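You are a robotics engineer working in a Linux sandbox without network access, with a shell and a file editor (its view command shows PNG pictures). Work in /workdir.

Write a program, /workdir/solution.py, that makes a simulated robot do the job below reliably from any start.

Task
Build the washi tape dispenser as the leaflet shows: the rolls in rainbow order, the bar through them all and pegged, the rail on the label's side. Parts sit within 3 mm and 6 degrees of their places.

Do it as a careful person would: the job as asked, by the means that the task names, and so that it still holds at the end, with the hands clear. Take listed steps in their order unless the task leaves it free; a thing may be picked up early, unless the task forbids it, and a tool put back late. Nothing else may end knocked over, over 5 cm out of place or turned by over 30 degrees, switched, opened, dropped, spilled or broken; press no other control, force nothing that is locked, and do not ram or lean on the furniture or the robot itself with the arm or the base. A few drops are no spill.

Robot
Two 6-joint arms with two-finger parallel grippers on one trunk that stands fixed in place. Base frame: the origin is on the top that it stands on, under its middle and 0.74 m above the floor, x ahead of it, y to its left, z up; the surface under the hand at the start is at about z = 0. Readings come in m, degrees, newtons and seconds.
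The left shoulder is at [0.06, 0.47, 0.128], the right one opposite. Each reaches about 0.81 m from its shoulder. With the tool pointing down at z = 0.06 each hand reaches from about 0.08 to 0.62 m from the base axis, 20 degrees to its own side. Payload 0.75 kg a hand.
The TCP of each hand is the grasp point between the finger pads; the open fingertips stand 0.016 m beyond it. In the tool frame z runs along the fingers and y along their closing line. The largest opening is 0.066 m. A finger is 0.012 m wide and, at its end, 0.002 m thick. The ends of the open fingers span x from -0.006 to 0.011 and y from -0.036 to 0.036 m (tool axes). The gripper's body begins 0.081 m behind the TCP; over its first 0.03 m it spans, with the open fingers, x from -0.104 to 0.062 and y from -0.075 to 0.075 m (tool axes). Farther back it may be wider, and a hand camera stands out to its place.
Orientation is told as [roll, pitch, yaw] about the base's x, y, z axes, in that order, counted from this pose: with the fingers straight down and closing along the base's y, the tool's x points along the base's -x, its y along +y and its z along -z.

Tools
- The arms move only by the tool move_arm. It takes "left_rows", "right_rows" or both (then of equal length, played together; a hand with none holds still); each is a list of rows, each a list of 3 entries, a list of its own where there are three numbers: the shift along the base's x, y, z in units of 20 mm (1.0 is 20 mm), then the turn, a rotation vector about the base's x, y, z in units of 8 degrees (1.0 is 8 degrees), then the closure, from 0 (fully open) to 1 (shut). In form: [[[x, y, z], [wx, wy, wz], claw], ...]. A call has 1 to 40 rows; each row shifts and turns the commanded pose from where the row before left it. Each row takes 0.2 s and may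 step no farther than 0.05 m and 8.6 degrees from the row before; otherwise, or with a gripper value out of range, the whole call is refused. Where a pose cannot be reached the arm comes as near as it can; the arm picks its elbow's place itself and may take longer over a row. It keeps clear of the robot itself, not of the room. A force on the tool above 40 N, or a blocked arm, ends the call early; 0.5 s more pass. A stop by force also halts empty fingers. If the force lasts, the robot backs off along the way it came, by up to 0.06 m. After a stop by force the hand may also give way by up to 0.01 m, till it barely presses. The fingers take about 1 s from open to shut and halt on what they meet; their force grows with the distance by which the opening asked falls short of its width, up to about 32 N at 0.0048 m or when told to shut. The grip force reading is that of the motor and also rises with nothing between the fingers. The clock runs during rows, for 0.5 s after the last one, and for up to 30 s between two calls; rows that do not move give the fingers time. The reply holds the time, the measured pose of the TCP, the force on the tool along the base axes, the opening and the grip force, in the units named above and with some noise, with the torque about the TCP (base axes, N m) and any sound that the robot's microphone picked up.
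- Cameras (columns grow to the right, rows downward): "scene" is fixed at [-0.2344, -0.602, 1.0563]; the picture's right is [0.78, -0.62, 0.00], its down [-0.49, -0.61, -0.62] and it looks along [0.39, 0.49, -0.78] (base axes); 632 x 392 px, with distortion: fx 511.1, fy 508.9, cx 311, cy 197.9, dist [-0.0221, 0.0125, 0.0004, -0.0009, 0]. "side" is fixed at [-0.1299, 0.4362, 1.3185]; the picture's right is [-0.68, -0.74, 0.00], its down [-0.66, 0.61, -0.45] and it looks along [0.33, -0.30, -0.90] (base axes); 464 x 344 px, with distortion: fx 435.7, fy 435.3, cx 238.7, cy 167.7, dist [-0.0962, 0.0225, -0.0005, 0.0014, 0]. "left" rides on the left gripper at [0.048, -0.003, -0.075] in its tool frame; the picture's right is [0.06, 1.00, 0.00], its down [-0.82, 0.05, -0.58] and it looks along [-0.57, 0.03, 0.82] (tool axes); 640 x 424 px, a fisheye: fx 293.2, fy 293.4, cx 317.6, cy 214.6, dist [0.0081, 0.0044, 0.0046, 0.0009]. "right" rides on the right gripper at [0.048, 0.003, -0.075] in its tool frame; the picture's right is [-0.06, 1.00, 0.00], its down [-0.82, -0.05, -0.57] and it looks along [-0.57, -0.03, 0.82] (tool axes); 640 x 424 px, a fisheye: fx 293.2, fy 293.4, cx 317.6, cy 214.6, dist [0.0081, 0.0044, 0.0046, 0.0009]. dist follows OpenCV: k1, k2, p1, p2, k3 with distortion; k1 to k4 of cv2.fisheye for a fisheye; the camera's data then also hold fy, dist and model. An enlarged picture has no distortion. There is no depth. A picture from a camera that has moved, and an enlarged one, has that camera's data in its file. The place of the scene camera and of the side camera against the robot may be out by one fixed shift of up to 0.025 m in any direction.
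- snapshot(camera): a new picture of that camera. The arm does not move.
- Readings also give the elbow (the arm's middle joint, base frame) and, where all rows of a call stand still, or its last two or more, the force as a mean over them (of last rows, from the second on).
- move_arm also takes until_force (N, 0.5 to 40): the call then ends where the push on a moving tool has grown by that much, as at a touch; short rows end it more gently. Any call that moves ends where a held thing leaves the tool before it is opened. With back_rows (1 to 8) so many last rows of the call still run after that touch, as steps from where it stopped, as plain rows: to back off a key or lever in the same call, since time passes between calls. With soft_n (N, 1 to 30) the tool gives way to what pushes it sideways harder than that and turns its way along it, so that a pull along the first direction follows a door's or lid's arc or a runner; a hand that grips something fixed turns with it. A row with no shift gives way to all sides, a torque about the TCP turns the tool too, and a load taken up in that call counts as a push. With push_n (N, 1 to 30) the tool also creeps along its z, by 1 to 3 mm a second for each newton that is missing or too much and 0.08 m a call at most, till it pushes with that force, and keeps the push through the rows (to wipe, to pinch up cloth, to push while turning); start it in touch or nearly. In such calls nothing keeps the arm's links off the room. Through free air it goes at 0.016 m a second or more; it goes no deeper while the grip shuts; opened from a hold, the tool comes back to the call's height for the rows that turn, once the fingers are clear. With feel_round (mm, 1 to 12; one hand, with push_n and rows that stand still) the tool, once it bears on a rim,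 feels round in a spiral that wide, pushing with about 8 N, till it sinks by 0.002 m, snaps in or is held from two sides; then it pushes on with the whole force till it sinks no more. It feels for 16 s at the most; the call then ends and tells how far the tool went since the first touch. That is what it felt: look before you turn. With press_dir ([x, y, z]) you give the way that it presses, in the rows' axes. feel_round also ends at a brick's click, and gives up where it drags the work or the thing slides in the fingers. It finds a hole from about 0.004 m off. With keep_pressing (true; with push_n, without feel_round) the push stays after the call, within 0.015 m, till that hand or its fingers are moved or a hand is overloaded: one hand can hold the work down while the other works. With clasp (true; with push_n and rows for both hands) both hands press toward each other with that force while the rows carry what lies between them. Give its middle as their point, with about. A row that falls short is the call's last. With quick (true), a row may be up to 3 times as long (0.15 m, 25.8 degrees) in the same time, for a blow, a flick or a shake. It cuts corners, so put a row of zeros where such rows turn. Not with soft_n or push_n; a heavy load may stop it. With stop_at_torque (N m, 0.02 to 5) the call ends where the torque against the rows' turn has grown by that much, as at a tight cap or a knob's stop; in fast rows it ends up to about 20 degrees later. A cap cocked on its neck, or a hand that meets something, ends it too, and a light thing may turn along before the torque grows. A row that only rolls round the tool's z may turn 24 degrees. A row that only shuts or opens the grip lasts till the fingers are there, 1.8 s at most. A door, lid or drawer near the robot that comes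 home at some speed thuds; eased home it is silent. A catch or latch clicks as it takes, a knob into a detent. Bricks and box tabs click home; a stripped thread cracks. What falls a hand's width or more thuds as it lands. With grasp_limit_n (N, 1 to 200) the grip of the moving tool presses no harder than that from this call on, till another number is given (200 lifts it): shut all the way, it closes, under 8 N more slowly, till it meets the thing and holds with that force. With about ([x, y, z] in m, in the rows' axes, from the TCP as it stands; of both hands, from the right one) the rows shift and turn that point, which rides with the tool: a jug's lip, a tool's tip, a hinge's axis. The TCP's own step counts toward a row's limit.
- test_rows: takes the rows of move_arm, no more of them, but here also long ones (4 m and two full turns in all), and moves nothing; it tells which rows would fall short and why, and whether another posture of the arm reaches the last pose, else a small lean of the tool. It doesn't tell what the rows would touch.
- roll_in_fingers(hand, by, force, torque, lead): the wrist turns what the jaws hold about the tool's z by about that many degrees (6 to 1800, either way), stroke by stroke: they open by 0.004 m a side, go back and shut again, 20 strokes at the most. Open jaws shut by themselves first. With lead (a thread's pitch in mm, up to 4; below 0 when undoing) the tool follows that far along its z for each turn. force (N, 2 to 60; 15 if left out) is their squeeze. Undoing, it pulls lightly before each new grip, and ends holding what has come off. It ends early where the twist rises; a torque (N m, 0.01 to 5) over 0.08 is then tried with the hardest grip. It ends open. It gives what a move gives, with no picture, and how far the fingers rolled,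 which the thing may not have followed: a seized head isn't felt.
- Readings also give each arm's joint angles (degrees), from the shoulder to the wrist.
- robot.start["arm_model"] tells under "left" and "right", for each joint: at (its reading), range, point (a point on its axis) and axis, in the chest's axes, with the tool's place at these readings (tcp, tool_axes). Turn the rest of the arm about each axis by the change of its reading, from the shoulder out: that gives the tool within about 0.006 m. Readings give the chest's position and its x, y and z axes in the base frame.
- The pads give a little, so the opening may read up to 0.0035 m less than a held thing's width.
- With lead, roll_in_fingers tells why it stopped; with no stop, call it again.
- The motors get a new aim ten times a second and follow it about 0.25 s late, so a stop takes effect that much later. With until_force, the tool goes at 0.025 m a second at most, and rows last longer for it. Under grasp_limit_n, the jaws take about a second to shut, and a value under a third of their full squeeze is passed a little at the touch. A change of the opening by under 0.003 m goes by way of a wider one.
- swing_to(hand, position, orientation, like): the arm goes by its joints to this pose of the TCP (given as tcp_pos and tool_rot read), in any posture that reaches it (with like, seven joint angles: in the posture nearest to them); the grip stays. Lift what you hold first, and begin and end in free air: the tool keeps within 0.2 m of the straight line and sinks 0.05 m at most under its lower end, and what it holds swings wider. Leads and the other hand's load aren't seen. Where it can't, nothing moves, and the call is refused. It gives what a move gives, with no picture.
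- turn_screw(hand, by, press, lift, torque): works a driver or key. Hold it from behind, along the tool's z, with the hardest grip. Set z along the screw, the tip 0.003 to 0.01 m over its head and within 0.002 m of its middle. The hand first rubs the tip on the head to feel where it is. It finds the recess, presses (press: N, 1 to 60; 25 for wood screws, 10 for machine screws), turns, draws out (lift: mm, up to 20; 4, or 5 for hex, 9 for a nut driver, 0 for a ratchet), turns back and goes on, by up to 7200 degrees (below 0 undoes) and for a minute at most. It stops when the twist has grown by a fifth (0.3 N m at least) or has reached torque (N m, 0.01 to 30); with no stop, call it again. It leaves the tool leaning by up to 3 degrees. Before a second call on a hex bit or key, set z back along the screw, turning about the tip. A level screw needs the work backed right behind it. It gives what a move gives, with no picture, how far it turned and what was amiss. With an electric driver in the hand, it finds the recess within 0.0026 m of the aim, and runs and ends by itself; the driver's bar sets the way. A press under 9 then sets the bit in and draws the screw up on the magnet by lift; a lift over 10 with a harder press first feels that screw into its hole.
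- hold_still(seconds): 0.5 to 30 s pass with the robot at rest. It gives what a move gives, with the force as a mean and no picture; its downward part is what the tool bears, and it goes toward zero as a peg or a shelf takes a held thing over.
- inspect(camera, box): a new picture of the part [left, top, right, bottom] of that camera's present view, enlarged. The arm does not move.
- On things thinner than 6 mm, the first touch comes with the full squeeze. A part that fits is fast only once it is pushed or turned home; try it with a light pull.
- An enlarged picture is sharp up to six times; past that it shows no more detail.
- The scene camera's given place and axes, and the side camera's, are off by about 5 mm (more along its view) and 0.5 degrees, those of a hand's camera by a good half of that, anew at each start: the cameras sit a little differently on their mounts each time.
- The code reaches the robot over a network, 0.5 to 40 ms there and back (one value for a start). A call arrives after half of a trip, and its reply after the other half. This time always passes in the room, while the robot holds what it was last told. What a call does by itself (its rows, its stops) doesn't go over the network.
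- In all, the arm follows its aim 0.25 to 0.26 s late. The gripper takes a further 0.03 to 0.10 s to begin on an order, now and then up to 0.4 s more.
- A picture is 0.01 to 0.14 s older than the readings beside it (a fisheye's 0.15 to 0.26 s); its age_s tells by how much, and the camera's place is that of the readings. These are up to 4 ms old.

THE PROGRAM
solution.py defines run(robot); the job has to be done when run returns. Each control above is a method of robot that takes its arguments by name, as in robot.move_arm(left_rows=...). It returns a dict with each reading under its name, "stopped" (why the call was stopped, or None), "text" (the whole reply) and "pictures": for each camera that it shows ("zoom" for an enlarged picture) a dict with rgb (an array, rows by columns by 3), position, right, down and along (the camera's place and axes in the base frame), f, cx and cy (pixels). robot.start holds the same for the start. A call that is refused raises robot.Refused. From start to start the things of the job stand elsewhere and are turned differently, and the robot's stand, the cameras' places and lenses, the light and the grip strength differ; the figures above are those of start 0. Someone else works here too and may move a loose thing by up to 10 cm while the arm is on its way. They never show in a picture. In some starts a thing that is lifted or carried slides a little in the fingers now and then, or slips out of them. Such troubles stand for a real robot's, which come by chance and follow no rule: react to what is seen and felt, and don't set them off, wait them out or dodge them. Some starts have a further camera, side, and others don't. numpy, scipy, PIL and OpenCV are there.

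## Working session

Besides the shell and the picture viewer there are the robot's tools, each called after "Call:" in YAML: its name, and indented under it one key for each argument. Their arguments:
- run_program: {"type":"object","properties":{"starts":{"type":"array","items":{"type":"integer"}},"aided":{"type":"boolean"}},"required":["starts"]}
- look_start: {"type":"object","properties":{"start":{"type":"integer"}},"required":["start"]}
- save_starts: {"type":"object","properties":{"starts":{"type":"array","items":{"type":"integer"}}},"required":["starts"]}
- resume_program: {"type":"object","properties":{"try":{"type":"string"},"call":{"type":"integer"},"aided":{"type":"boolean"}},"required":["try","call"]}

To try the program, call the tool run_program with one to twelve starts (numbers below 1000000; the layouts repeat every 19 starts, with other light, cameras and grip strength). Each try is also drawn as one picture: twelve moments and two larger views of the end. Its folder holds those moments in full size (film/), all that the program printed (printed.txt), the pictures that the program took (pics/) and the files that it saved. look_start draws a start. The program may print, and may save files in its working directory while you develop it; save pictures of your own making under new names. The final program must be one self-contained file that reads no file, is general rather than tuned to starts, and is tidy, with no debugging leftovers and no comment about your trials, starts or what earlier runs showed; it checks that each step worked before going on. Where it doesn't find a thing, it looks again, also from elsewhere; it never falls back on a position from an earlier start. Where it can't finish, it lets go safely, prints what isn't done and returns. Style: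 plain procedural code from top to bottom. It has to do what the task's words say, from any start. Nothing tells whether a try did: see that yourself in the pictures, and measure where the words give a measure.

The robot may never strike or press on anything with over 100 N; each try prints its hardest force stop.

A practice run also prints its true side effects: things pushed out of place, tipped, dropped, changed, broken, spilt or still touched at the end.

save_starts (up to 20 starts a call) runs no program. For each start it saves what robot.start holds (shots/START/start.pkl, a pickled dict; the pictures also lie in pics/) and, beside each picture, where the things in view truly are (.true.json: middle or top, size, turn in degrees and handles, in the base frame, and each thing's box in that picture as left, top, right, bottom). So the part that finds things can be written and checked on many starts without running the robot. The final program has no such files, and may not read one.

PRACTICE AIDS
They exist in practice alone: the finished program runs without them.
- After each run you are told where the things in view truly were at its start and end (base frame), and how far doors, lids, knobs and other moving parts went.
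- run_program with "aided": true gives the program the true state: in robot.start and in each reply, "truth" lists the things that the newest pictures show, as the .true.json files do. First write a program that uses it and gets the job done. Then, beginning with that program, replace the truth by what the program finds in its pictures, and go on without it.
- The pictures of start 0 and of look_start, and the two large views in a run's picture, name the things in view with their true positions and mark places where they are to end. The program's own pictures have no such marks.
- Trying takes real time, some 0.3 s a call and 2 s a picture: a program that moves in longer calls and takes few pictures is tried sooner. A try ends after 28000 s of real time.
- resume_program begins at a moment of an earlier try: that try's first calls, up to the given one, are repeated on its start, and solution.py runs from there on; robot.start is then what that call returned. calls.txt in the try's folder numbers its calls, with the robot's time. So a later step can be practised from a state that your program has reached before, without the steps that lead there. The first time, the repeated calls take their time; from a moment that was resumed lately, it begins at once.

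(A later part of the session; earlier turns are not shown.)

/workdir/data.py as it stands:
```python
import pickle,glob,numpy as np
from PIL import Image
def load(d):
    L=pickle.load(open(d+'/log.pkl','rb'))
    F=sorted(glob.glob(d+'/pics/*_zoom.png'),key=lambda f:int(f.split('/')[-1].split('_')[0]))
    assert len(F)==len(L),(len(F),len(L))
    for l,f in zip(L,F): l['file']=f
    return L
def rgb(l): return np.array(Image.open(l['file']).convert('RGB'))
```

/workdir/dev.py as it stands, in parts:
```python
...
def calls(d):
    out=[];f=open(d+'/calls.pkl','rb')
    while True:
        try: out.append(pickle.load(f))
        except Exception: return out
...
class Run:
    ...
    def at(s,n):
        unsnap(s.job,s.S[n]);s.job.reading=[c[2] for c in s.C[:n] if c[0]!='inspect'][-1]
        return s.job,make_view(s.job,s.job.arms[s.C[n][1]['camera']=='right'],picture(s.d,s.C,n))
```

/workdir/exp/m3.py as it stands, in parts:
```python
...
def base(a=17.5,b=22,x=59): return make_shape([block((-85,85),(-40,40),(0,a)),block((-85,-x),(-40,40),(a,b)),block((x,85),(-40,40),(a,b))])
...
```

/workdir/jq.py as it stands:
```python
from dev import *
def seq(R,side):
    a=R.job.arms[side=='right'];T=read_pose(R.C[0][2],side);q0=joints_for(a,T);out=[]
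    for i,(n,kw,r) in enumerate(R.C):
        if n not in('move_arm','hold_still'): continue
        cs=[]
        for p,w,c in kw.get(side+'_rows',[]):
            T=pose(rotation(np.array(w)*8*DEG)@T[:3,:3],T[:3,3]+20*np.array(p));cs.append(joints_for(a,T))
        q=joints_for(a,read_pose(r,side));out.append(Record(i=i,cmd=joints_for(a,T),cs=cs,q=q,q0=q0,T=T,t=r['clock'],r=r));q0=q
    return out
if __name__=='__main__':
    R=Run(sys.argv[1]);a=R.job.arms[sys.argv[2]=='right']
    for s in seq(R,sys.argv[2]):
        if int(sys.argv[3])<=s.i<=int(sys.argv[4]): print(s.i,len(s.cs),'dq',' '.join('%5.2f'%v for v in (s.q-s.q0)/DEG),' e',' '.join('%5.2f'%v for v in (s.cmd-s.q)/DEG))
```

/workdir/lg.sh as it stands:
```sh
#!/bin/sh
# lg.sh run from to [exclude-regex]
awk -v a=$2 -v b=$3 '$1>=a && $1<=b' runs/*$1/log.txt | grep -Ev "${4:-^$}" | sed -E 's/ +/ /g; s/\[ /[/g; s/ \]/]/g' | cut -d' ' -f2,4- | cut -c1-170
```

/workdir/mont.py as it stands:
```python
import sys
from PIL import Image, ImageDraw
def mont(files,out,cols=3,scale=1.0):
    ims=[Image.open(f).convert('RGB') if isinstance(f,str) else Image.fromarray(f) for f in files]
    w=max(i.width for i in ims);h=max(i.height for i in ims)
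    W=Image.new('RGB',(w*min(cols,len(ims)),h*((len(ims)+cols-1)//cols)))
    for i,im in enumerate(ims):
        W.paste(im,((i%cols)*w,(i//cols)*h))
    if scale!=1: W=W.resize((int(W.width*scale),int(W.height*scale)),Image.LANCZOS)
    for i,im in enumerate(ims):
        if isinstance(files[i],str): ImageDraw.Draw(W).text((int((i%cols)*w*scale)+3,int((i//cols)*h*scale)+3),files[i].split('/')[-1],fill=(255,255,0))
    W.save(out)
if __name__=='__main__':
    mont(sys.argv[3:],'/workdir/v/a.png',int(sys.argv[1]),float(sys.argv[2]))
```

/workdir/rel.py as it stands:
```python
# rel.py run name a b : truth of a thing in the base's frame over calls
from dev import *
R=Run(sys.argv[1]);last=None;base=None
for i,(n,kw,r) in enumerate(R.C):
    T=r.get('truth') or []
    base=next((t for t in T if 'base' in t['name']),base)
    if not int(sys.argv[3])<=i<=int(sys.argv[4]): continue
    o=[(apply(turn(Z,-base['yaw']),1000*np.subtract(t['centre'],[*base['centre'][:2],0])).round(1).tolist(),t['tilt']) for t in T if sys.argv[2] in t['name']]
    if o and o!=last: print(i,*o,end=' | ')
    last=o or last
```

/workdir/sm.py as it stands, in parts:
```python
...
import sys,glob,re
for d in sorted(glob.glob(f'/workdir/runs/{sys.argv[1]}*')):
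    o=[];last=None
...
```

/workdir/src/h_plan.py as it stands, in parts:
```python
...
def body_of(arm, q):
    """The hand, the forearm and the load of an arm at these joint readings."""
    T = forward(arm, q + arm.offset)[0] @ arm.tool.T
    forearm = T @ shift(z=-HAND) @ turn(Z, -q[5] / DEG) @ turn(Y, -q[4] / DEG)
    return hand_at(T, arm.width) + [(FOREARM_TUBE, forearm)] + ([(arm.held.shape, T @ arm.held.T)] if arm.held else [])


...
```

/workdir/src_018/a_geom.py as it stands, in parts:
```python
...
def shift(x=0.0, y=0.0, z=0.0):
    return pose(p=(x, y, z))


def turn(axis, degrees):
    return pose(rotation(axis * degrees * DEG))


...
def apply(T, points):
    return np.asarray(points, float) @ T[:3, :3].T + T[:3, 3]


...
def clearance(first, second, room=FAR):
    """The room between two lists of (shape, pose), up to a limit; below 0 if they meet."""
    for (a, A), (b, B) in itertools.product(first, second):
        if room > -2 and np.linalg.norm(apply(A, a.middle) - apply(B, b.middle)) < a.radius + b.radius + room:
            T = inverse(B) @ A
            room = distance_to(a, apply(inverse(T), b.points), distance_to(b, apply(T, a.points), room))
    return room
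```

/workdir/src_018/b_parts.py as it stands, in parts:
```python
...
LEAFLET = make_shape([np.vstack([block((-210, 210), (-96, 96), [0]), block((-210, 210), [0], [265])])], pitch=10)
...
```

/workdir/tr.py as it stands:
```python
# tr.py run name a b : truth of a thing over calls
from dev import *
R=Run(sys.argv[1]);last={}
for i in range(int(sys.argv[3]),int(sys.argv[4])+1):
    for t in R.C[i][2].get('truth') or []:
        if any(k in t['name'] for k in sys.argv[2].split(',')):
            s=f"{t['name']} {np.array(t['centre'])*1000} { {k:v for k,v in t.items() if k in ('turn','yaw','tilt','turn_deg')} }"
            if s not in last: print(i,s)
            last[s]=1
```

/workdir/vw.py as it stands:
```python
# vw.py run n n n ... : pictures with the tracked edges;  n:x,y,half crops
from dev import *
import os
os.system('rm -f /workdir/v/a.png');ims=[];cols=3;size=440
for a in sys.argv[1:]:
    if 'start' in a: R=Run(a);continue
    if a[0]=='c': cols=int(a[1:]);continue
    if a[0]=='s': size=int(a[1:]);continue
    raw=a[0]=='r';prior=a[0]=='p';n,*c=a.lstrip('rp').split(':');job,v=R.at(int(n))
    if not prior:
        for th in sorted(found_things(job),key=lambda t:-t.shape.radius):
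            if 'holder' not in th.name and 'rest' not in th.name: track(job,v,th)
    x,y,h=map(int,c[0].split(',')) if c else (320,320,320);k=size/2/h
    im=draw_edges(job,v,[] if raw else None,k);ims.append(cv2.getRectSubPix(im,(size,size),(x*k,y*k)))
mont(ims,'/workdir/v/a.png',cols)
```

```bash
cd /workdir && ./lg.sh 018_start39 566 630 'see [^bf]\|see blue\|slide' | cut -c1-140; ./py tr.py 018_start39 'base,cheek,peg' 600 632 | cut -c1-100
```

```text
566 slide -> [-0.5 1.5 3.5 0.9 0.3 0.] 
570 settle -> [-0.1 -0.4 0.3 0.4 0.4 0.] 
571 take_hold -> width 11.5 
573 slide -> [-0. -1.4 2.2 -0.4 0. -0.2] 
575 see first peg r575:s0.84 c0.46 L27 d0.2/0.2
575 check_hold -> w11.5 off[-0.2 0.1 1. 0.1 0.3 0.] 
575 fit_in right pad[-1. 0.1 10.9] z[0.3 -0. -1.] y[0. -1. 0.] q[54.6 27.1 92.4 8.7 47.8 140.5]
578 post_watcher -> [92.5 115.3 202.6] 
581 see base r580:s0.92 c0.85 L280 d0.6/0.1 l581:s0.89 c0.85 L268 d0.4/0.4
581 see first peg r580:s0.90 c0.62 L27 d0.1/0.4
581 see first peg l581:s0.92 c0.86 L33 d0.2/1.0
581 watch -> [-2.8 -4.8 70.7 0. -0.7 -0.] 
582 slide -> [2. -2.3 -1.5 -0.3 -0.2 0.2] 
584 settle -> [0.8 -0.9 -0.9 0.1 0.2 -0.3] 
584 pass_gate 14
585 slide -> [1. -0.2 0.2 -0.3 -0. 0.2] 
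588 see base r587:s0.91 c0.85 L206 d0.3/0.1 l588:s0.91 c0.82 L264 d0.3/0.1
588 see first peg r587:s0.92 c0.79 L26 d0.1/0.3
588 see first peg l588:-
588 watch -> [0.1 -0.6 19.2 -0. 0.3 0.] [True, None] 
590 post_watcher -> [104.8 -54.7 161.6] 
592 see first peg r592:s0.93 c0.80 L26 d0.1/0.4
592 check_hold -> w11.2 off[0.9 -0.9 1.3 -26.2 0.2 101.7] 
595 see base r594:s0.82 c0.77 L205 d0.4/0.1 l595:s0.79 c0.63 L156 d1.5/0.4
595 see first peg r594:s0.93 c0.82 L26 d0.1/0.5
595 see first peg l595:-
595 watch -> [-0.6 0.5 16.6 -0.1 0.8 0.] [True, None] 
598 settle -> [0.6 -0.1 1. -0.6 0.3 -0.1] 
601 see base r600:s0.88 c0.84 L211 d0.4/0.1 l601:s0.77 c0.65 L156 d0.9/0.2
601 see first peg r600:s0.89 c0.80 L27 d0.1/0.5
601 see first peg l601:-
601 watch -> [-0.2 -0.7 20.1 0.2 0.7 -0.] [True, None] 
609 settle -> [0.7 -0.4 1. -1.4 -0.5 -0.3] 
610 slide -> [4.1 1.5 7.8 1. -0.7 -0.3] 
610 wiggle 11.6
611 wiggle -> 11.2 
614 see base r613:s0.87 c0.82 L196 d0.6/0.1 l614:s0.88 c0.70 L142 d0.4/0.3
614 see yellow roll r613:s0.67 c0.75 L57 d0.8/4.2 l614:s0.46 c0.52 L109 d1.9/1.4
614 see green roll r613:- l614:s0.33 c0.61 L52 d0.5/0.2
614 see first peg r613:s0.91 c0.81 L27 d1.8/7.5
614 see first peg l614:-
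614 watch -> [-1.9 -3.2 10.4 -0.5 4.3 -0.] [True, None] 
614 wiggle 10.9
615 wiggle -> 12.5 
618 see base r617:s0.88 c0.75 L250 d1.3/0.3 l618:s0.87 c0.68 L140 d0.3/0.1
618 see first peg r617:s0.92 c0.84 L22 d0.3/2.8
618 see first peg l618:-
618 watch -> [1.6 -4.4 12.1 -0.8 0.8 -0.] [True, None] 
618 gives_way -> False 3.5 12.2 [0. 0. 0.] 
619 slide -> [2.3 -2. -0.9 -0.6 0.2 0.3] 
620 post_watcher -> [90.5 -11.7 235.7] 
623 see base r622:s0.91 c0.76 L204 d0.7/0.4 l623:s0.92 c0.76 L200 d1.1/0.2
623 see first peg r622:s0.87 c0.86 L27 d0.2/2.0
623 see first peg l623:s0.93 c0.87 L13 d0.2/1.2
623 watch -> [-2.3 -1.7 18.3 0.2 1.5 0.] 
624 settle -> [0.4 -0.3 -0.5 -1.3 -0. 0.4] 
627 see base r626:s0.89 c0.81 L252 d0.3/0.2 l627:s0.92 c0.83 L182 d0.4/0.1
627 see first peg r626:s0.91 c0.85 L27 d0.4/0.5
627 see first peg l627:-
627 watch -> [-0.1 -0.4 18.7 -0.1 1.1 0.] [True, None] 
628 slide -> [1.6 -0.9 0.3 -0.2 -0.1 0.] 
600 dispenser base [304. -12.  15.] {'yaw': 89.0, 'tilt': 0}
600 end cheek [306.  55.  37.] {'yaw': 89.0, 'tilt': 0}
600 lock peg [302. -90.  60.] {'yaw': 43.0, 'tilt': 1}
600 end cheek [302. -77.  37.] {'yaw': 89.0, 'tilt': 0}
600 lock peg [354. -90.   6.] {'yaw': 158.0, 'tilt': 90}
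602 lock peg [303. -91.  60.] {'yaw': 43.0, 'tilt': 1}
603 lock peg [302. -91.  60.] {'yaw': 43.0, 'tilt': 1}
604 lock peg [301. -91.  60.] {'yaw': 43.0, 'tilt': 1}
605 lock peg [303. -90.  61.] {'yaw': 43.0, 'tilt': 1}
606 lock peg [301. -92.  60.] {'yaw': 43.0, 'tilt': 1}
608 lock peg [302. -90.  61.] {'yaw': 43.0, 'tilt': 1}
610 end cheek [303.  51.  64.] {'yaw': 90.0, 'tilt': 12}
610 lock peg [306. -89.  52.] {'yaw': 43.0, 'tilt': 7}
611 dispenser base [304. -11.  15.] {'yaw': 89.0, 'tilt': 0}
611 end cheek [305.  49.  62.] {'yaw': 89.0, 'tilt': 12}
611 lock peg [305. -92.  52.] {'yaw': 42.0, 'tilt': 8}
612 end cheek [305.  49.  62.] {'yaw': 88.0, 'tilt': 12}
612 lock peg [304. -92.  52.] {'yaw': 42.0, 'tilt': 8}
615 end cheek [303.  49.  51.] {'yaw': 89.0, 'tilt': 13}
615 lock peg [306. -88.  54.] {'yaw': 42.0, 'tilt': 4}
615 end cheek [302. -77.  37.] {'yaw': 89.0, 'tilt': 1}
619 end cheek [304.  49.  50.] {'yaw': 89.0, 'tilt': 14}
619 lock peg [303. -92.  60.] {'yaw': 43.0, 'tilt': 3}
621 lock peg [303. -93.  60.] {'yaw': 43.0, 'tilt': 3}
624 lock peg [302. -90.  61.] {'yaw': 44.0, 'tilt': 3}
628 end cheek [300.  45.  53.] {'yaw': 90.0, 'tilt': 17}
628 lock peg [303. -91.  46.] {'yaw': 43.0, 'tilt': 4}
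628 end cheek [302. -78.  37.] {'yaw': 89.0, 'tilt': 3}
629 end cheek [300.  45.  53.] {'yaw': 89.0, 'tilt': 17}
629 lock peg [303. -91.  45.] {'yaw': 43.0, 'tilt': 4}
632 lock peg [303. -91.  40.] {'yaw': 50.0, 'tilt': 7}
632 end cheek [302. -78.  37.] {'yaw': 89.0, 'tilt': 2}
```

```bash
cd /workdir && tail -22 runs/018_start39/log.txt | grep -v "roll\|mount" | cut -c1-120; cat > t6.py <<'EOF'
from dev import *
from jq import seq
R=Run('018_start53')
print([(i,t['centre'][0]) for i,c in enumerate(R.C[:200]) for t in c[2].get('truth') or [] if t['name']=='leaflet'])
n=min(k for k in R.S if k>40);job,v=R.at(n);print('belief',job.fixtures['leaflet'][1][:3,3],job.fixtures['leaflet'][1][:2,0])
TL=shift(587,-240)@turn(Z,-91)
for arm in job.arms:
    for s in seq(R,arm.side):
        if s.cs and s.i<200:
            c=[min((clearance([b],[(LEAFLET,TL)],60),k) for k,b in enumerate(body_of(arm,q))) for q in s.cs]
            if min(c)[0]<35: print(arm.side,s.i,min(c),int(np.argmin([x[0] for x in c])),len(c),s.T[:3,3],s.T[:3,2])
EOF
./py t6.py; python3 ed.py find_leaflet; cat > anom.py <<'EOF'
# anom.py runglob : seated parts that left their seat (truth), final offsets, things moved
from dev import *
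for d in sorted(glob.glob(f'/workdir/runs/{sys.argv[1]}*')):
    C=calls(d);base=None;seated=set();ev={};first={};last={};fin={}
    for i,(n,kw,r) in enumerate(C):
        T=r.get('truth') or [];base=next((t for t in T if 'base' in t['name']),base)
        for t in T:
            nm=t['name'].split()[-1]
            if nm in('holder','rest','leaflet','base'): first.setdefault(t['name'],t);last[t['name']]=t;continue
            if not any('base' in t['name'] for t in T): continue
            p=apply(turn(Z,-base['yaw']),1000*np.subtract(t['centre'],[*base['centre'][:2],0]))
            if nm in('bar','rail'):
                fin[nm]=p
                z={'bar':38,'rail':63}[nm]
                if abs(p[0])<3 and abs(p[2]-z)<1.1: seated.add(nm)
                elif nm=='bar' and nm in seated and (p[2]>z+2.5): ev.setdefault(nm,[]).append((i,round(p[2])))
    print(d.split('/')[-1],{k:(v[0],v[-1],len(v)) for k,v in ev.items()},{k:v.round(1).tolist() for k,v in fin.items()},[(k,round(1000*np.linalg.norm(np.subtract(t['centre'],last[k]['centre']))),last[k]['yaw']-t['yaw']) for k,t in first.items() if np.linalg.norm(np.subtract(t['centre'],last[k]['centre']))>.003])
EOF
./py anom.py 01[78]
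```

```text
 984  1361  see first peg r981:s0.90 c0.91 L31 d0.6/0.1 r984:s0.92 c0.92 L27 d0.2/0.1
 984  1361  see second peg r981:s0.89 c0.63 L16 d0.8/0.1 r984:s0.93 c0.86 L16 d0.6/0.1
 984  1361  see rail r981:s0.94 c0.99 L316 d0.5/0.4 r984:s0.94 c0.96 L317 d0.3/0.3
 984  1361 look_over -> 
984 0 first cheek True [ 0.  -0.3 -0.1  0.4  0.3 -0.1]
984 0 second cheek True [-0.  -0.2 -0.3  0.   0.2  0.1]
984 0 bar True [-1.6 -0.3  0.1 -0.7 -0.  -0.4]
984 0 first peg True [-0.6 -0.8 -0.4 -0.2 -1.3  0. ]
984 0 second peg True [-0.4 -0.1 -0.   0.3  0.2 -0. ]
984 0 rail True [-0.  -0.1  0.1  0.1 -0.  -0. ] [4s]
[(0, 0.587), (1, 0.587), (2, 0.587), (3, 0.587), (4, 0.587), (5, 0.587), (6, 0.587), (13, 0.587), (14, 0.587), (15, 0.587), (16, 0.587), (17, 0.587), (18, 0.587), (19, 0.587), (20, 0.587), (21, 0.587), (22, 0.587), (23, 0.587), (24, 0.587), (25, 0.587), (26, 0.587), (27, 0.587), (28, 0.587), (29, 0.587), (30, 0.587), (31, 0.587), (32, 0.587), (33, 0.587), (34, 0.587), (35, 0.587), (36, 0.587), (37, 0.587), (38, 0.587), (39, 0.587), (40, 0.587), (41, 0.587), (42, 0.587), (43, 0.587), (44, 0.587), (45, 0.587), (46, 0.587), (47, 0.587), (48, 0.587), (49, 0.587), (50, 0.587), (51, 0.587), (52, 0.587), (53, 0.587), (54, 0.587), (55, 0.587), (56, 0.587), (57, 0.587), (58, 0.587), (59, 0.587), (60, 0.587), (61, 0.587), (62, 0.587), (63, 0.587), (64, 0.587), (65, 0.587), (66, 0.587), (67, 0.587), (68, 0.587), (69, 0.587), (70, 0.587), (71, 0.587), (72, 0.587), (73, 0.587), (74, 0.587), (75, 0.587), (76, 0.587), (77, 0.587), (78, 0.587), (79, 0.587), (80, 0.587), (81, 0.587), (82, 0.587), (83, 0.587), (84, 0.587), (85, 0.587), (86, 0.587), (87, 0.587), (88, 0.587), (89, 0.587), (90, 0.587), (91, 0.587), (92, 0.587), (93, 0.587), (94, 0.587), (95, 0.587), (96, 0.587), (97, 0.587),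 (98, 0.587), (99, 0.587), (100, 0.587), (101, 0.587), (102, 0.587), (103, 0.587), (104, 0.587), (105, 0.587), (106, 0.587), (107, 0.587), (108, 0.587), (109, 0.587), (110, 0.587), (111, 0.587), (112, 0.587), (113, 0.587), (114, 0.587), (115, 0.587), (116, 0.587), (137, 0.587), (138, 0.587), (139, 0.587), (140, 0.587), (141, 0.587), (142, 0.587), (143, 0.587), (144, 0.587), (145, 0.587), (146, 0.587), (147, 0.587), (148, 0.587), (149, 0.587), (150, 0.587), (151, 0.587), (152, 0.587), (153, 0.587), (154, 0.587), (155, 0.587), (156, 0.587), (157, 0.587), (158, 0.587), (159, 0.587), (160, 0.587), (161, 0.587), (162, 0.587), (163, 0.587), (164, 0.587), (165, 0.587), (166, 0.587), (167, 0.587), (168, 0.587), (169, 0.587), (170, 0.587), (171, 0.587), (172, 0.587), (173, 0.587), (174, 0.587), (175, 0.587), (176, 0.587), (177, 0.587), (178, 0.587), (179, 0.587), (180, 0.587), (181, 0.587), (182, 0.587), (183, 0.587), (184, 0.587), (185, 0.587), (186, 0.587), (187, 0.587), (188, 0.587), (189, 0.587), (190, 0.587), (191, 0.587), (192, 0.587), (193, 0.587), (194, 0.587), (195, 0.587), (196, 0.587), (197, 0.599), (198, 0.599), (199, 0.599)]
belief [ 584.34 -251.78    0.  ] [-0.07 -1.  ]
right 159 (np.float64(31.916157268135237), 2) 4 6 [ 343.99 -312.31   79.88] [-0.45  0.35 -0.82]
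right 163 (np.float64(32.51468034958927), 2) 1 2 [ 347.76 -312.09   83.85] [-0.43  0.35 -0.83]
right 164 (np.float64(33.55263871788925), 2) 0 2 [ 347.39 -312.35   90.23] [-0.42  0.35 -0.84]
right 165 (np.float64(32.44869755554167), 2) 1 2 [ 348.48 -311.64   84.66] [-0.43  0.35 -0.83]
right 169 (np.float64(29.51394365324461), 2) 3 5 [ 344.04 -312.92   65.53] [-0.44  0.33 -0.84]
right 170 (np.float64(22.02302064229626), 2) 14 38 [ 351.94 -313.09   69.97] [-0.42  0.34 -0.84]
right 174 (np.float64(4.998144099755706), 2) 15 39 [ 350.33 -312.12   68.09] [-0.53  0.41 -0.74]
right 178 (np.float64(-14.21690371352426), 2) 2 4 [ 354.06 -314.03   77.81] [-0.68  0.49 -0.55]
right 183 (np.float64(-11.793854348993165), 2) 0 2 [ 351.22 -315.     80.26] [-0.69  0.47 -0.55]
right 184 (np.float64(-11.285280059354008), 2) 0 2 [ 351.15 -314.36   81.01] [-0.69  0.47 -0.55]
right 188 (np.float64(-16.74713007575386), 2) 3 5 [ 349.07 -314.47   60.21] [-0.7   0.46 -0.55]
right 192 (np.float64(-23.69934826365315), 2) 2 4 [ 354.64 -313.67   52.91] [-0.69  0.47 -0.56]
right 196 (np.float64(-23.69934826365315), 2) 0 2 [ 354.64 -313.67   52.91] [-0.69  0.47 -0.56]
right 197 (np.float64(-40.969913448780744), 2) 4 7 [ 403.24 -343.81   97.99] [-0.7   0.46 -0.55]
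def find_leaflet(job, views):
    """The leaflet stands where no view shows the table."""
    table = 0
    for view in views:
        recall(job, view)
        table = np.maximum(table, on_table(view, cv2.blur(likeness(job, view, 'table'), (5, 5)), 0))
    leaflet, far_side = Record(shape=LEAFLET, top_only=False), np.array([320, 60, 214, 700])
    _, T = max((best_place(1 - table, far_side, leaflet, turn(Z, yaw), 1e6 * Z) for yaw in range(-126, -50, 4)),
               key=lambda each: each[0])
    job.fixtures['leaflet'] = (LEAFLET, T)
    take_reading(job, job.reading)

017_start19 {} {'bar': [0.0, 0.0, 38.0], 'rail': [1.1, -23.5, 63.0]} []
017_start22 {} {'bar': [2.2, -0.1, 38.0], 'rail': [-50.9, 326.1, 16.0]} []
017_start26 {} {'bar': [0.2, 1.0, 38.0], 'rail': [42.1, -201.1, 16.0]} [('dispenser base', 4, 1.0)]
017_start28 {'bar': ((662, 41), (701, 41), 18)} {'bar': [-1.0, -0.2, 38.0], 'rail': [1.2, -21.3, 63.0]} [('dispenser base', 11, 2.0)]
017_start29 {} {'bar': [0.9, -1.1, 40.0], 'rail': [-1.1, -25.1, 63.0]} [('dispenser base', 26, -12.0)]
017_start31 {} {'bar': [-2.8, 1.6, 38.0], 'rail': [0.9, -21.6, 63.0]} [('dispenser base', 27, 19.0)]
017_start35 {} {'bar': [-1.4, 0.1, 38.0], 'rail': [1.6, -22.1, 65.0]} []
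017_start36 {} {'bar': [0.4, 0.9, 38.0], 'rail': [-97.1, 64.0, 2.0]} []
018_start39 {'bar': ((610, 52), (891, 43), 282)} {'bar': [-3.0, -1.1, 38.0], 'rail': [-0.6, -24.0, 63.0]} [('roll holder', 3, 0.0)]
018_start40 {} {'bar': [0.0, 0.0, 38.0], 'rail': [-0.9, -22.5, 63.0]} []
018_start42 {} {'bar': [159.2, 192.6, 18.0], 'rail': [108.5, 179.0, 16.0]} [('parts holder', 4, 0.0)]
018_start43 {} {'bar': [274.4, 91.9, 18.0], 'rail': [257.4, 141.4, 16.0]} [('dispenser base', 39, 25.0), ('roll holder', 6, 0.0)]
018_start44 {} {'bar': [276.5, -192.8, 18.0], 'rail': [295.0, -144.8, 16.0]} []
018_start45 {} {'bar': [1.0, -0.1, 38.0], 'rail': [-0.1, -22.2, 63.0]} []
018_start46 {} {'bar': [0.0, 0.0, 38.0], 'rail': [-0.7, -22.4, 63.0]} [('dispenser base', 15, 11.0)]
018_start49 {'bar': ((710, 54), (710, 54), 1)} {'bar': [-0.3, -0.9, 38.0], 'rail': [0.4, -23.4, 63.0]} [('dispenser base', 4, -2.0)]
018_start51 {} {'bar': [1.4, -0.2, 38.0], 'rail': [-0.7, -22.8, 63.0]} [('dispenser base', 14, -25.0)]
018_start52 {'bar': ((622, 41), (622, 41), 1)} {'bar': [1.1, -0.9, 38.0], 'rail': [0.0, -23.1, 63.0]} []
018_start53 {} {'bar': [1.4, -0.4, 38.0], 'rail': [0.9, -22.3, 63.0]} [('dispenser base', 48, 0.0), ('leaflet', 12, 3.0)]
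018_start56 {} {'bar': [0.0, 0.0, 38.0], 'rail': [-0.0, -22.0, 63.0]} [('dispenser base', 57, 0.0)]
```

```bash
cd /workdir && python3 ed.py track draw_to_seat is_good loosen put_frame find; ./lg.sh 018_start56 486 640 'see\|slide\|settle\|watch \|gives_way -> True\|pass_gate' | grep -v ' see \| slide\| settle' | cut -c1-130 | tail -52
```

```text
def track(job, view, thing):
    """Corrects a thing's pose from a view if it fits well. Returns the fit, or None if the view can't tell."""
    T, H = relative(job, thing, view.arm.camera)
    if not in_frame(view, apply(T, thing.shape.points)).any():
        return None
    blockers, best = blockers_of(job, view, thing), None
    size = thing.shape.radius if thing.parent is None else min(thing.shape.radius, 32)
    for slack in slacks_of(job, thing):
        fit = fit_edges(job, view, thing, T, H @ job.cov @ H.T + slack, blockers)
        if fit is None or fit.length < 0.8 * size:
            break
        fit.slack, strained = slack, (best or fit).strain > 20
        if best is None or (fit.evidence > best.evidence + (-0.04 if strained else 0.12) * best.length
                            and fit.support > (0.65 if is_good(best) else 0.6)):
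            best = fit
        if not strained and (is_good(fit) and fit.support > 0.85 or fit.length < 1.5 * size):
            break
    if is_good(best):
        loosen(job, thing, best.slack)
        absorb(job, H, best, thing.rough)
        if thing.seated:
            draw_to_seat(job, thing)
        return best
    return best if best is not None and best.length > 2 * thing.shape.radius else None

def draw_to_seat(job, thing):
    """Keeps the belief in a seated part within the play of its seat."""
    information = 0.1 * np.linalg.inv(thing.play)
    absorb(job, relative(job, thing, thing.parent)[1],
           Record(information=information, pull=information @ step_of(inverse(thing.T) @ thing.seat)))

def is_good(fit):
    return fit is not None and fit.support > 0.55 and fit.colour > 0.22 + 1.4 * max(0.72 - fit.support, 0)

def loosen(job, frame, cov):
    job.cov[frame.at, frame.at] += cov

def put_frame(job, frame, parent, T):
    """Sets a frame anew at a pose in the room, with no doubt yet."""
    frame.parent, frame.T = parent, inverse(world(parent)) @ T
    job.cov[frame.at] = job.cov[:, frame.at] = 0

def find(job, views, thing):
    """Looks for a thing in some views and enters it into the filter. True if it was found."""
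    tries = []
    for view in views:
        recall(job, view)
        tries += [guess for guess in guesses(job, view, thing) if guess.score > 0.3]
    tries = sorted(tries, key=lambda guess: -guess.score * odds_of(job, thing, guess))[:3 + 2 * len(thing.rests)]
    if thing.astray:
        tries += [Record(T=T, view=view, rest=thing.rests[0], outline=min(2 * thing.shape.radius, 50))
                  for T in (world(thing), world(job.things['base']) @ thing.seat) for view in views]
    before = best = saved_belief(job)
    most = thing.shape.radius / 2
    for guess in tries:
        evidence = odds_of(job, thing, guess) * assume(job, views, thing, guess)
        if evidence > most:
            most, best = evidence, saved_belief(job)
        restore_belief(job, before)
    restore_belief(job, best)
    thing.found, thing.known = best is not before, False
    if thing.found:
        choose_twin(job, views, thing)
    take_reading(job, job.reading)
    return thing.found

489 SETBACK the base is not where it was
493 mount bar
493 search base
499 find -> base [326.5 -173.4 -0.] z[-0. -0. 1.] 
505 first_grip -> 
506 take_hold left bar pad[-83. 0. 0.] z[0.5 0. -0.9] y[0. 1. 0.] q[-56.9 46.2 66.3 -24.4 43.5 43.6]
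517 take_hold -> width 10.9 
517 fit_in left pad[-81.9 0. 1.] z[0.5 -0. -0.9] y[-0. 1. -0.] q[-58.9 51.7 56.5 -23.7 45.7 41.1]
518 post_watcher -> [-39.4 -139.8 190.5] 
518 pass_gate 29
522 watch -> [-33.2 1.1 5.8 1.1 2.4 -0.4] 
528 watch -> [-35.3 -1.4 1.1 -0.1 -0. -0.6] 
533 watch -> [-18.8 0.7 1.9 0.1 -0.2 0.1] 
533 gives_way -> True 20 18.8 [0. 0. 0.] 
537 watch -> [-0.4 1.3 3.5 -0.2 0. 0.2] [None, None] 
537 gives_way -> True 0 0.4 [0. 0. 0.] 
546 watch -> [-15.3 -1. 0.7 1.6 2.5 1.7] 
546 first_grip -> 
547 take_hold left bar pad[-83. 0. 0.] z[0.5 0. -0.9] y[0. 1. 0.] q[-59.6 48.5 61. -19. 44.9 36.9]
556 take_hold -> width 10.9 
556 fit_in left pad[-82.5 -0. -0.2] z[0.5 0. -0.9] y[0. 1. -0.] q[-58.9 51.7 56.7 -23.8 45.5 41.3]
557 post_watcher -> [-16.8 84.3 280.6] 
570 watch -> [-15.9 3.1 -0.7 1.7 2.4 4.] 
570 first_grip -> 
571 take_hold left bar pad[-83. 0. 0.] z[0.5 0. -0.9] y[0. 1. 0.] q[-60.1 50.9 56.7 -17.1 46.1 33.4]
584 take_hold -> width 11.5 
584 fit_in left pad[-83.7 0. -0.5] z[0.5 0. -0.9] y[0. 1. 0.] q[-59. 54.5 51.3 -22.9 48.5 40.4]
585 post_watcher -> [26.6 -17.7 149.2] 
585 pass_gate 29
589 watch -> [-33.8 0.9 0.1 -0.7 -0.1 0.] [True, None] 
591 post_watcher -> [-89.6 -217.7 102.9] 
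593 check_hold -> w11.2 off[-1.7 0.3 -1.7 1.1 1.2 -0.3] 
596 watch -> [-35.4 1.5 3.8 -1.9 2.3 0.3] 
601 watch -> [-35.8 -0.5 1.2 -0.3 -0.1 -0.3] 
607 watch -> [-21.3 -0.7 0.8 0.2 0.3 0.1] 
607 gives_way -> True 20 21.4 [0. 0. 0.] 
611 watch -> [-1.7 -1. -0.2 0.2 0.6 0.1] [True, None] 
611 gives_way -> True 0 1.8 [0. 0. 0.] 
617 watch -> [-2.7 0.9 -0.6 2.1 0.6 0.5] 
617 first_grip -> 
618 take_hold left bar pad[-83. 0. 0.] z[0.5 0. -0.9] y[0. 1. 0.] q[-59.6 53.5 53.1 -20.5 46.6 39.1]
628 take_hold -> width 11.5 
628 fit_in left pad[-82.2 0. 0.3] z[0.5 0. -0.9] y[0. 1. -0.] q[-59. 54.7 50.9 -23.3 48.5 40.7]
629 post_watcher -> [-49.5 -106.7 279.1] 
636 watch -> [-0.8 1.2 -1.1 1.4 1. 0.2] 
636 mount -> DONE bar [0. 0. 0. 0. 0. 0.] [16s]
636 mount first peg
```

```bash
cd /workdir && cat lg.sh; ./py rel.py 018_start56 spindle 515 612; echo; ./py tr.py 018_start56 base 500 600 | cut -c1-80;  awk '$1>=528 && $1<=546' runs/018_start56/log.txt | grep -v "roll" | cut -c1-130 | tr -s ' '; ./py vw.py 018_start56 532 533 536 537 c4 s400
```

```text
#!/bin/sh
# lg.sh run from to [exclude-regex]
awk -v a=$2 -v b=$3 '$1>=a && $1<=b' runs/*$1/log.txt | grep -Ev "${4:-^$}" | sed -E 's/ +/ /g; s/\[ /[/g; s/ \]/]/g' | cut -d' ' -f2,4- | cut -c1-170
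515 ([-74.0, -1.0, 37.0], 3) | 517 ([-74.0, -1.0, 38.0], 3) | 519 ([-62.0, 1.0, 45.0], 3) | 523 ([-62.0, 0.0, 39.0], 3) | 524 ([-63.0, -1.0, 38.0], 3) | 529 ([-61.0, 0.0, 38.0], 2) | 530 ([-46.0, 1.0, 39.0], 2) | 534 ([-28.0, 1.0, 41.0], 3) | 538 ([-28.0, 1.0, 40.0], 2) | 539 ([-28.0, 2.0, 40.0], 2) | 541 ([-28.0, 1.0, 40.0], 2) | 542 ([-29.0, 1.0, 37.0], 2) | 543 ([-30.0, 0.0, 37.0], 2) | 556 ([-30.0, 1.0, 37.0], 3) | 557 ([-29.0, 1.0, 37.0], 3) | 558 ([-27.0, 2.0, 38.0], 2) | 559 ([-27.0, 1.0, 38.0], 1) | 560 ([-26.0, 2.0, 38.0], 1) | 561 ([-27.0, 2.0, 38.0], 1) | 562 ([-27.0, 2.0, 38.0], 2) | 563 ([-27.0, 0.0, 38.0], 1) | 564 ([-27.0, 1.0, 38.0], 1) | 565 ([-27.0, 0.0, 38.0], 1) | 566 ([-28.0, 2.0, 37.0], 1) | 567 ([-31.0, 2.0, 37.0], 2) | 586 ([-39.0, 0.0, 43.0], 1) | 587 ([-39.0, 1.0, 43.0], 1) | 590 ([-39.0, 1.0, 43.0], 2) | 592 ([-39.0, 1.0, 44.0], 2) | 597 ([-37.0, -2.0, 40.0], 2) | 598 ([-37.0, -1.0, 40.0], 2) | 599 ([-38.0, -1.0, 40.0], 2) | 602 ([-35.0, -1.0, 41.0], 3) | 603 ([-36.0, 0.0, 40.0], 2) | 604 ([-23.0, -1.0, 39.0], 2) | 608 ([-3.0, -1.0, 39.0], 2) | 612 ([-1.0, 1.0, 40.0], 2) | 
500 dispenser base [ 326. -174.   15.] {'yaw': -90.0, 'tilt': 0}
558 dispenser base [ 328. -183.   15.] {'yaw': -90.0, 'tilt': 0}
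559 dispenser base [ 329. -184.   15.] {'yaw': -90.0, 'tilt': 0}
561 dispenser base [ 329. -185.   15.] {'yaw': -90.0, 'tilt': 0}
564 dispenser base [ 329. -186.   15.] {'yaw': -90.0, 'tilt': 0}
 528 698 see base l527:- r528:s0.70 c0.58 L273 d1.0/0.1
 528 698 see bar l527:s0.71 c0.65 L52 d4.5/3.5
 528 698 see bar r528:s0.88 c0.74 L89 d4.0/3.2
 528 698 watch -> [-35.3 -1.4 1.1 -0.1 -0. -0.6] 
 529 699 settle -> [-0.3 -0.6 -0. -0.1 -0.3 0.2] 
 530 701 slide -> [ 0.3 -1.1 0.9 -0.3 -0.2 -0. ] 
 533 702 see base l532:s0.75 c0.75 L113 d1.6/0.2 r533:s0.72 c0.71 L314 d0.8/0.2
 533 702 see bar l532:s0.61 c0.51 L37 d0.2/0.2
 533 702 see bar r533:s0.84 c0.63 L58 d1.0/0.2
 533 702 watch -> [-18.8 0.7 1.9 0.1 -0.2 0.1] 
 533 702 gives_way -> True 20 18.8 [0. 0. 0.] 
 534 704 slide -> [ 0.9 0.5 1.4 -0. 0.1 0. ] 
 537 705 see base l536:s0.80 c0.80 L174 d0.4/0.7 r537:s0.69 c0.66 L260 d0.5/0.1
 537 705 see bar l536:-
 537 705 see bar r537:-
 537 705 watch -> [-0.4 1.3 3.5 -0.2 0. 0.2] [None, None] 
 537 705 gives_way -> True 0 0.4 [0. 0. 0.] 
 541 709 settle -> [ 0.9 0.4 1.4 -0.1 0.2 -0.2] 
 543 712 slide -> [ 0. 0.5 -2.8 0.1 0.2 -0.2] 
 546 713 see base l545:s0.78 c0.78 L268 d1.2/0.2 r546:s0.73 c0.68 L279 d0.5/0.2
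 546 713 see bar l545:s0.63 c0.94 L61 d0.6/0.4
 546 713 see bar r546:s0.68 c0.73 L102 d9.5/2.0
 546 713 watch -> [-15.3 -1. 0.7 1.6 2.5 1.7] 
 546 713 first_grip -> 
```

View /workdir/v/a.png

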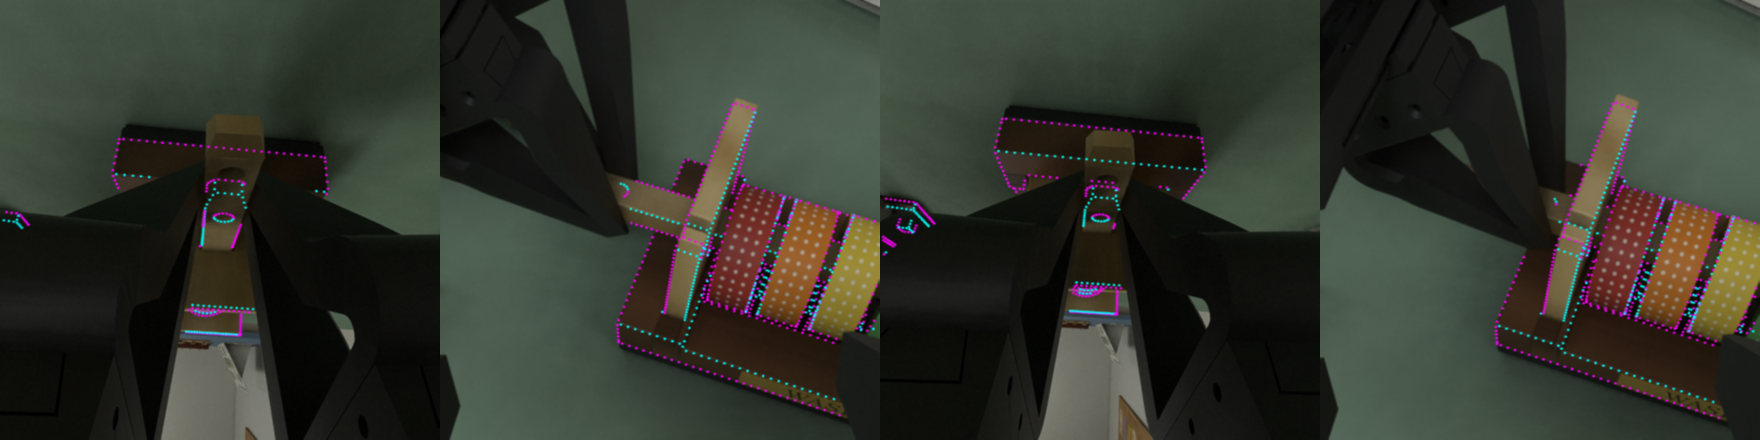

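```bash
cd /workdir && python3 ed.py choose_twin assume slacks_of fit_edges turn_over
```

```text
def choose_twin(job, views, thing):
    """Settles which way round a nearly symmetric thing lies. Says whether that is sure."""
    votes = np.r_[8.0 * thing.top_only, np.zeros(len(thing.twins))]
    for view in views if thing.twins else []:
        recall(job, view)
        if is_good(track(job, view, thing)):
            fits = rival_fits(job, view, thing)
            if all(fits):
                votes += [fit.evidence for fit in fits]
    turn_over(job, thing, [shift(), *thing.twins][np.argmax(votes)])
    return len(votes) < 3 or np.ptp(np.sort(votes)[-2:]) > 15

def assume(job, views, thing, guess):
    """Enters a thing where a guess has it and fits it to all views. Returns how well they bear it out."""
    recall(job, guess.view)
    thing.astray = thing.astray and clearance([(thing.shape, guess.T)], obstacles(job, thing)) < 25
    height, tilt = np.maximum(guess.rest[1:], (15, 10)) if thing.astray else guess.rest[1:]
    put_frame(job, thing, None, guess.T)
    loosen(job, thing, level_doubt(thing, (0, 0, height), (tilt, tilt, 0)))
    T, H = relative(job, thing, guess.view.arm.camera)
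    toward, ranging = unit(inverse(T)[:3, 3]), np.eye(6)
    ranging[:3, :3] = np.outer(toward, guess.T[2, :3]) / (toward @ guess.T[2, :3])
    cov = (ranging @ H @ job.cov @ H.T @ ranging.T
           + level_doubt(thing, (3, 3, 0), (0, 0, np.clip(500 / thing.shape.radius, 4, 20))))
    fit = fit_edges(job, guess.view, thing, T, cov, blockers_of(job, guess.view, thing))
    if not is_good(fit) or fit.length < guess.outline or fit.colour < 0.45 or fit.contrast < 0.1:
        return 0
    loosen(job, thing, level_doubt(thing, (60, 60, 0), (0, 0, 20)))
    absorb(job, H, fit, thing.rough)
    evidence = fit.evidence
    for view in sorted(views, key=lambda view: (view.arm is not guess.view.arm,
                                                np.abs(np.subtract(view.joints, guess.view.joints)).sum())):
        recall(job, view)
        fit = track(job, view, thing) if view is not guess.view else None
        evidence += fit.evidence if fit else 0
    double = any(each.shape is thing.shape and gap(world(each), world(thing))[0] < 0.5 * thing.shape.radius
                 for each in found_things(job))
    return 0 if double else evidence

def slacks_of(job, thing):
    """How far a thing may have shifted unseen: as a rule, and at the worst."""
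    for arm in job.arms:
        if thing.parent is arm.tool:
            pads = world(arm.tool) @ PADS
            return [doubt_in(pads, thing, (0.4, 0.05, 0.4), (0.3, 0.8, 0.2)),
                    doubt_in(pads, thing, (4, 0.3, 4), (2, 9, 2))]
    if thing.seated:
        return [0.1 * thing.play, thing.play]
    swing = np.degrees(4 / thing.shape.radius)
    if thing.parent is not None:
        return [spread(0.3, 0.1 * swing), spread(3, swing)]
    return [level_doubt(thing, (0.2, 0.2, 0.02), (0.02, 0.02, 0.12)),
            spread(5, swing) if thing.astray else level_doubt(thing, (5, 5, 0.1), (0.1, 0.1, swing))]

def fit_edges(job, view, thing, prior, cov, blockers):
    """Fits a thing's pose in the camera to the picture, from coarse to fine. None if too little of it shows.
    Blur and rounded edges swell or shrink an outline, so that is fitted too, lest it be taken for distance."""
    like, T = likeness(job, view, thing.material), prior
    cov = cov + spread(0.02, 0.02)
    firmness, reach = block_diag(np.linalg.inv(cov), SWELL ** -2), None
    for stage in range(6):
        edges = visible_edges(view, thing, T, blockers)
        if edges.length[edges.outline].sum() < 12:
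            return None
        widest = 3 * np.sqrt(np.sum(edges.J @ cov * edges.J, 1).max())
        reach = int(np.clip(widest, 5, 80)) if stage == 0 else max(reach // 3, 3)
        at, weight = edge_matches(view, edges, reach, like)
        noise, J = np.hypot(0.5, 0.12 * edges.scale), np.c_[edges.J, edges.outline * edges.scale]
        gone, step = np.r_[step_of(inverse(prior) @ T), 0], np.zeros(7)
        if stage == 0 and reach > 6:
            step[:6] = best_start(edges, at, weight, cov, reach / 8)
        for blur in np.geomspace(reach / 4, reach / 12, 6):
            sigma = np.hypot(noise, blur)[:, None]
            miss = at - (J @ step)[:, None]
            share = weight * np.exp(-0.5 * (miss / sigma) ** 2)
            share /= share.sum(1, keepdims=True) + 0.06
            trust = share * (edges.length / 4)[:, None] / np.minimum(sigma, 3) ** 2
            information = (J.T * trust.sum(1)) @ J
            pull = J.T @ np.sum(trust * miss, 1) + information @ (gone + step)
            step = np.linalg.solve(information + firmness, pull) - gone
        T = prior @ nudge((gone + step)[:6])
        if reach == 3:
            break
    rim, met = edges.length * edges.outline, share.sum(1)
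    inside, outside = sample(like, edges.pixels[:, None] + edges.normals[:, None] * np.array([[-2.5], [3]])).T
    free = np.c_[np.eye(6), -information[:6, 6] / (information[6, 6] + (SWELL * edges.scale.mean()) ** -2)]
    free *= min(1, edges.scale.mean() / 3) ** 2
    return Record(T=T, information=free @ information[:, :6], pull=free @ pull, length=rim.sum(),
                  strain=(gone + step)[:6] @ firmness[:6, :6] @ (gone + step)[:6], support=rim @ met / rim.sum(),
                  colour=rim @ inside / rim.sum(), contrast=rim @ (inside - outside) / rim.sum(),
                  evidence=edges.length @ (met - 0.5) + rim @ (inside - 0.5))

def turn_over(job, thing, twin):
    """Renames a thing's axes without changing what is known of its pose."""
    A = adjoint(inverse(twin))
    thing.T = thing.T @ twin
    job.cov[thing.at] = A @ job.cov[thing.at]
    job.cov[:, thing.at] = job.cov[:, thing.at] @ A.T
```

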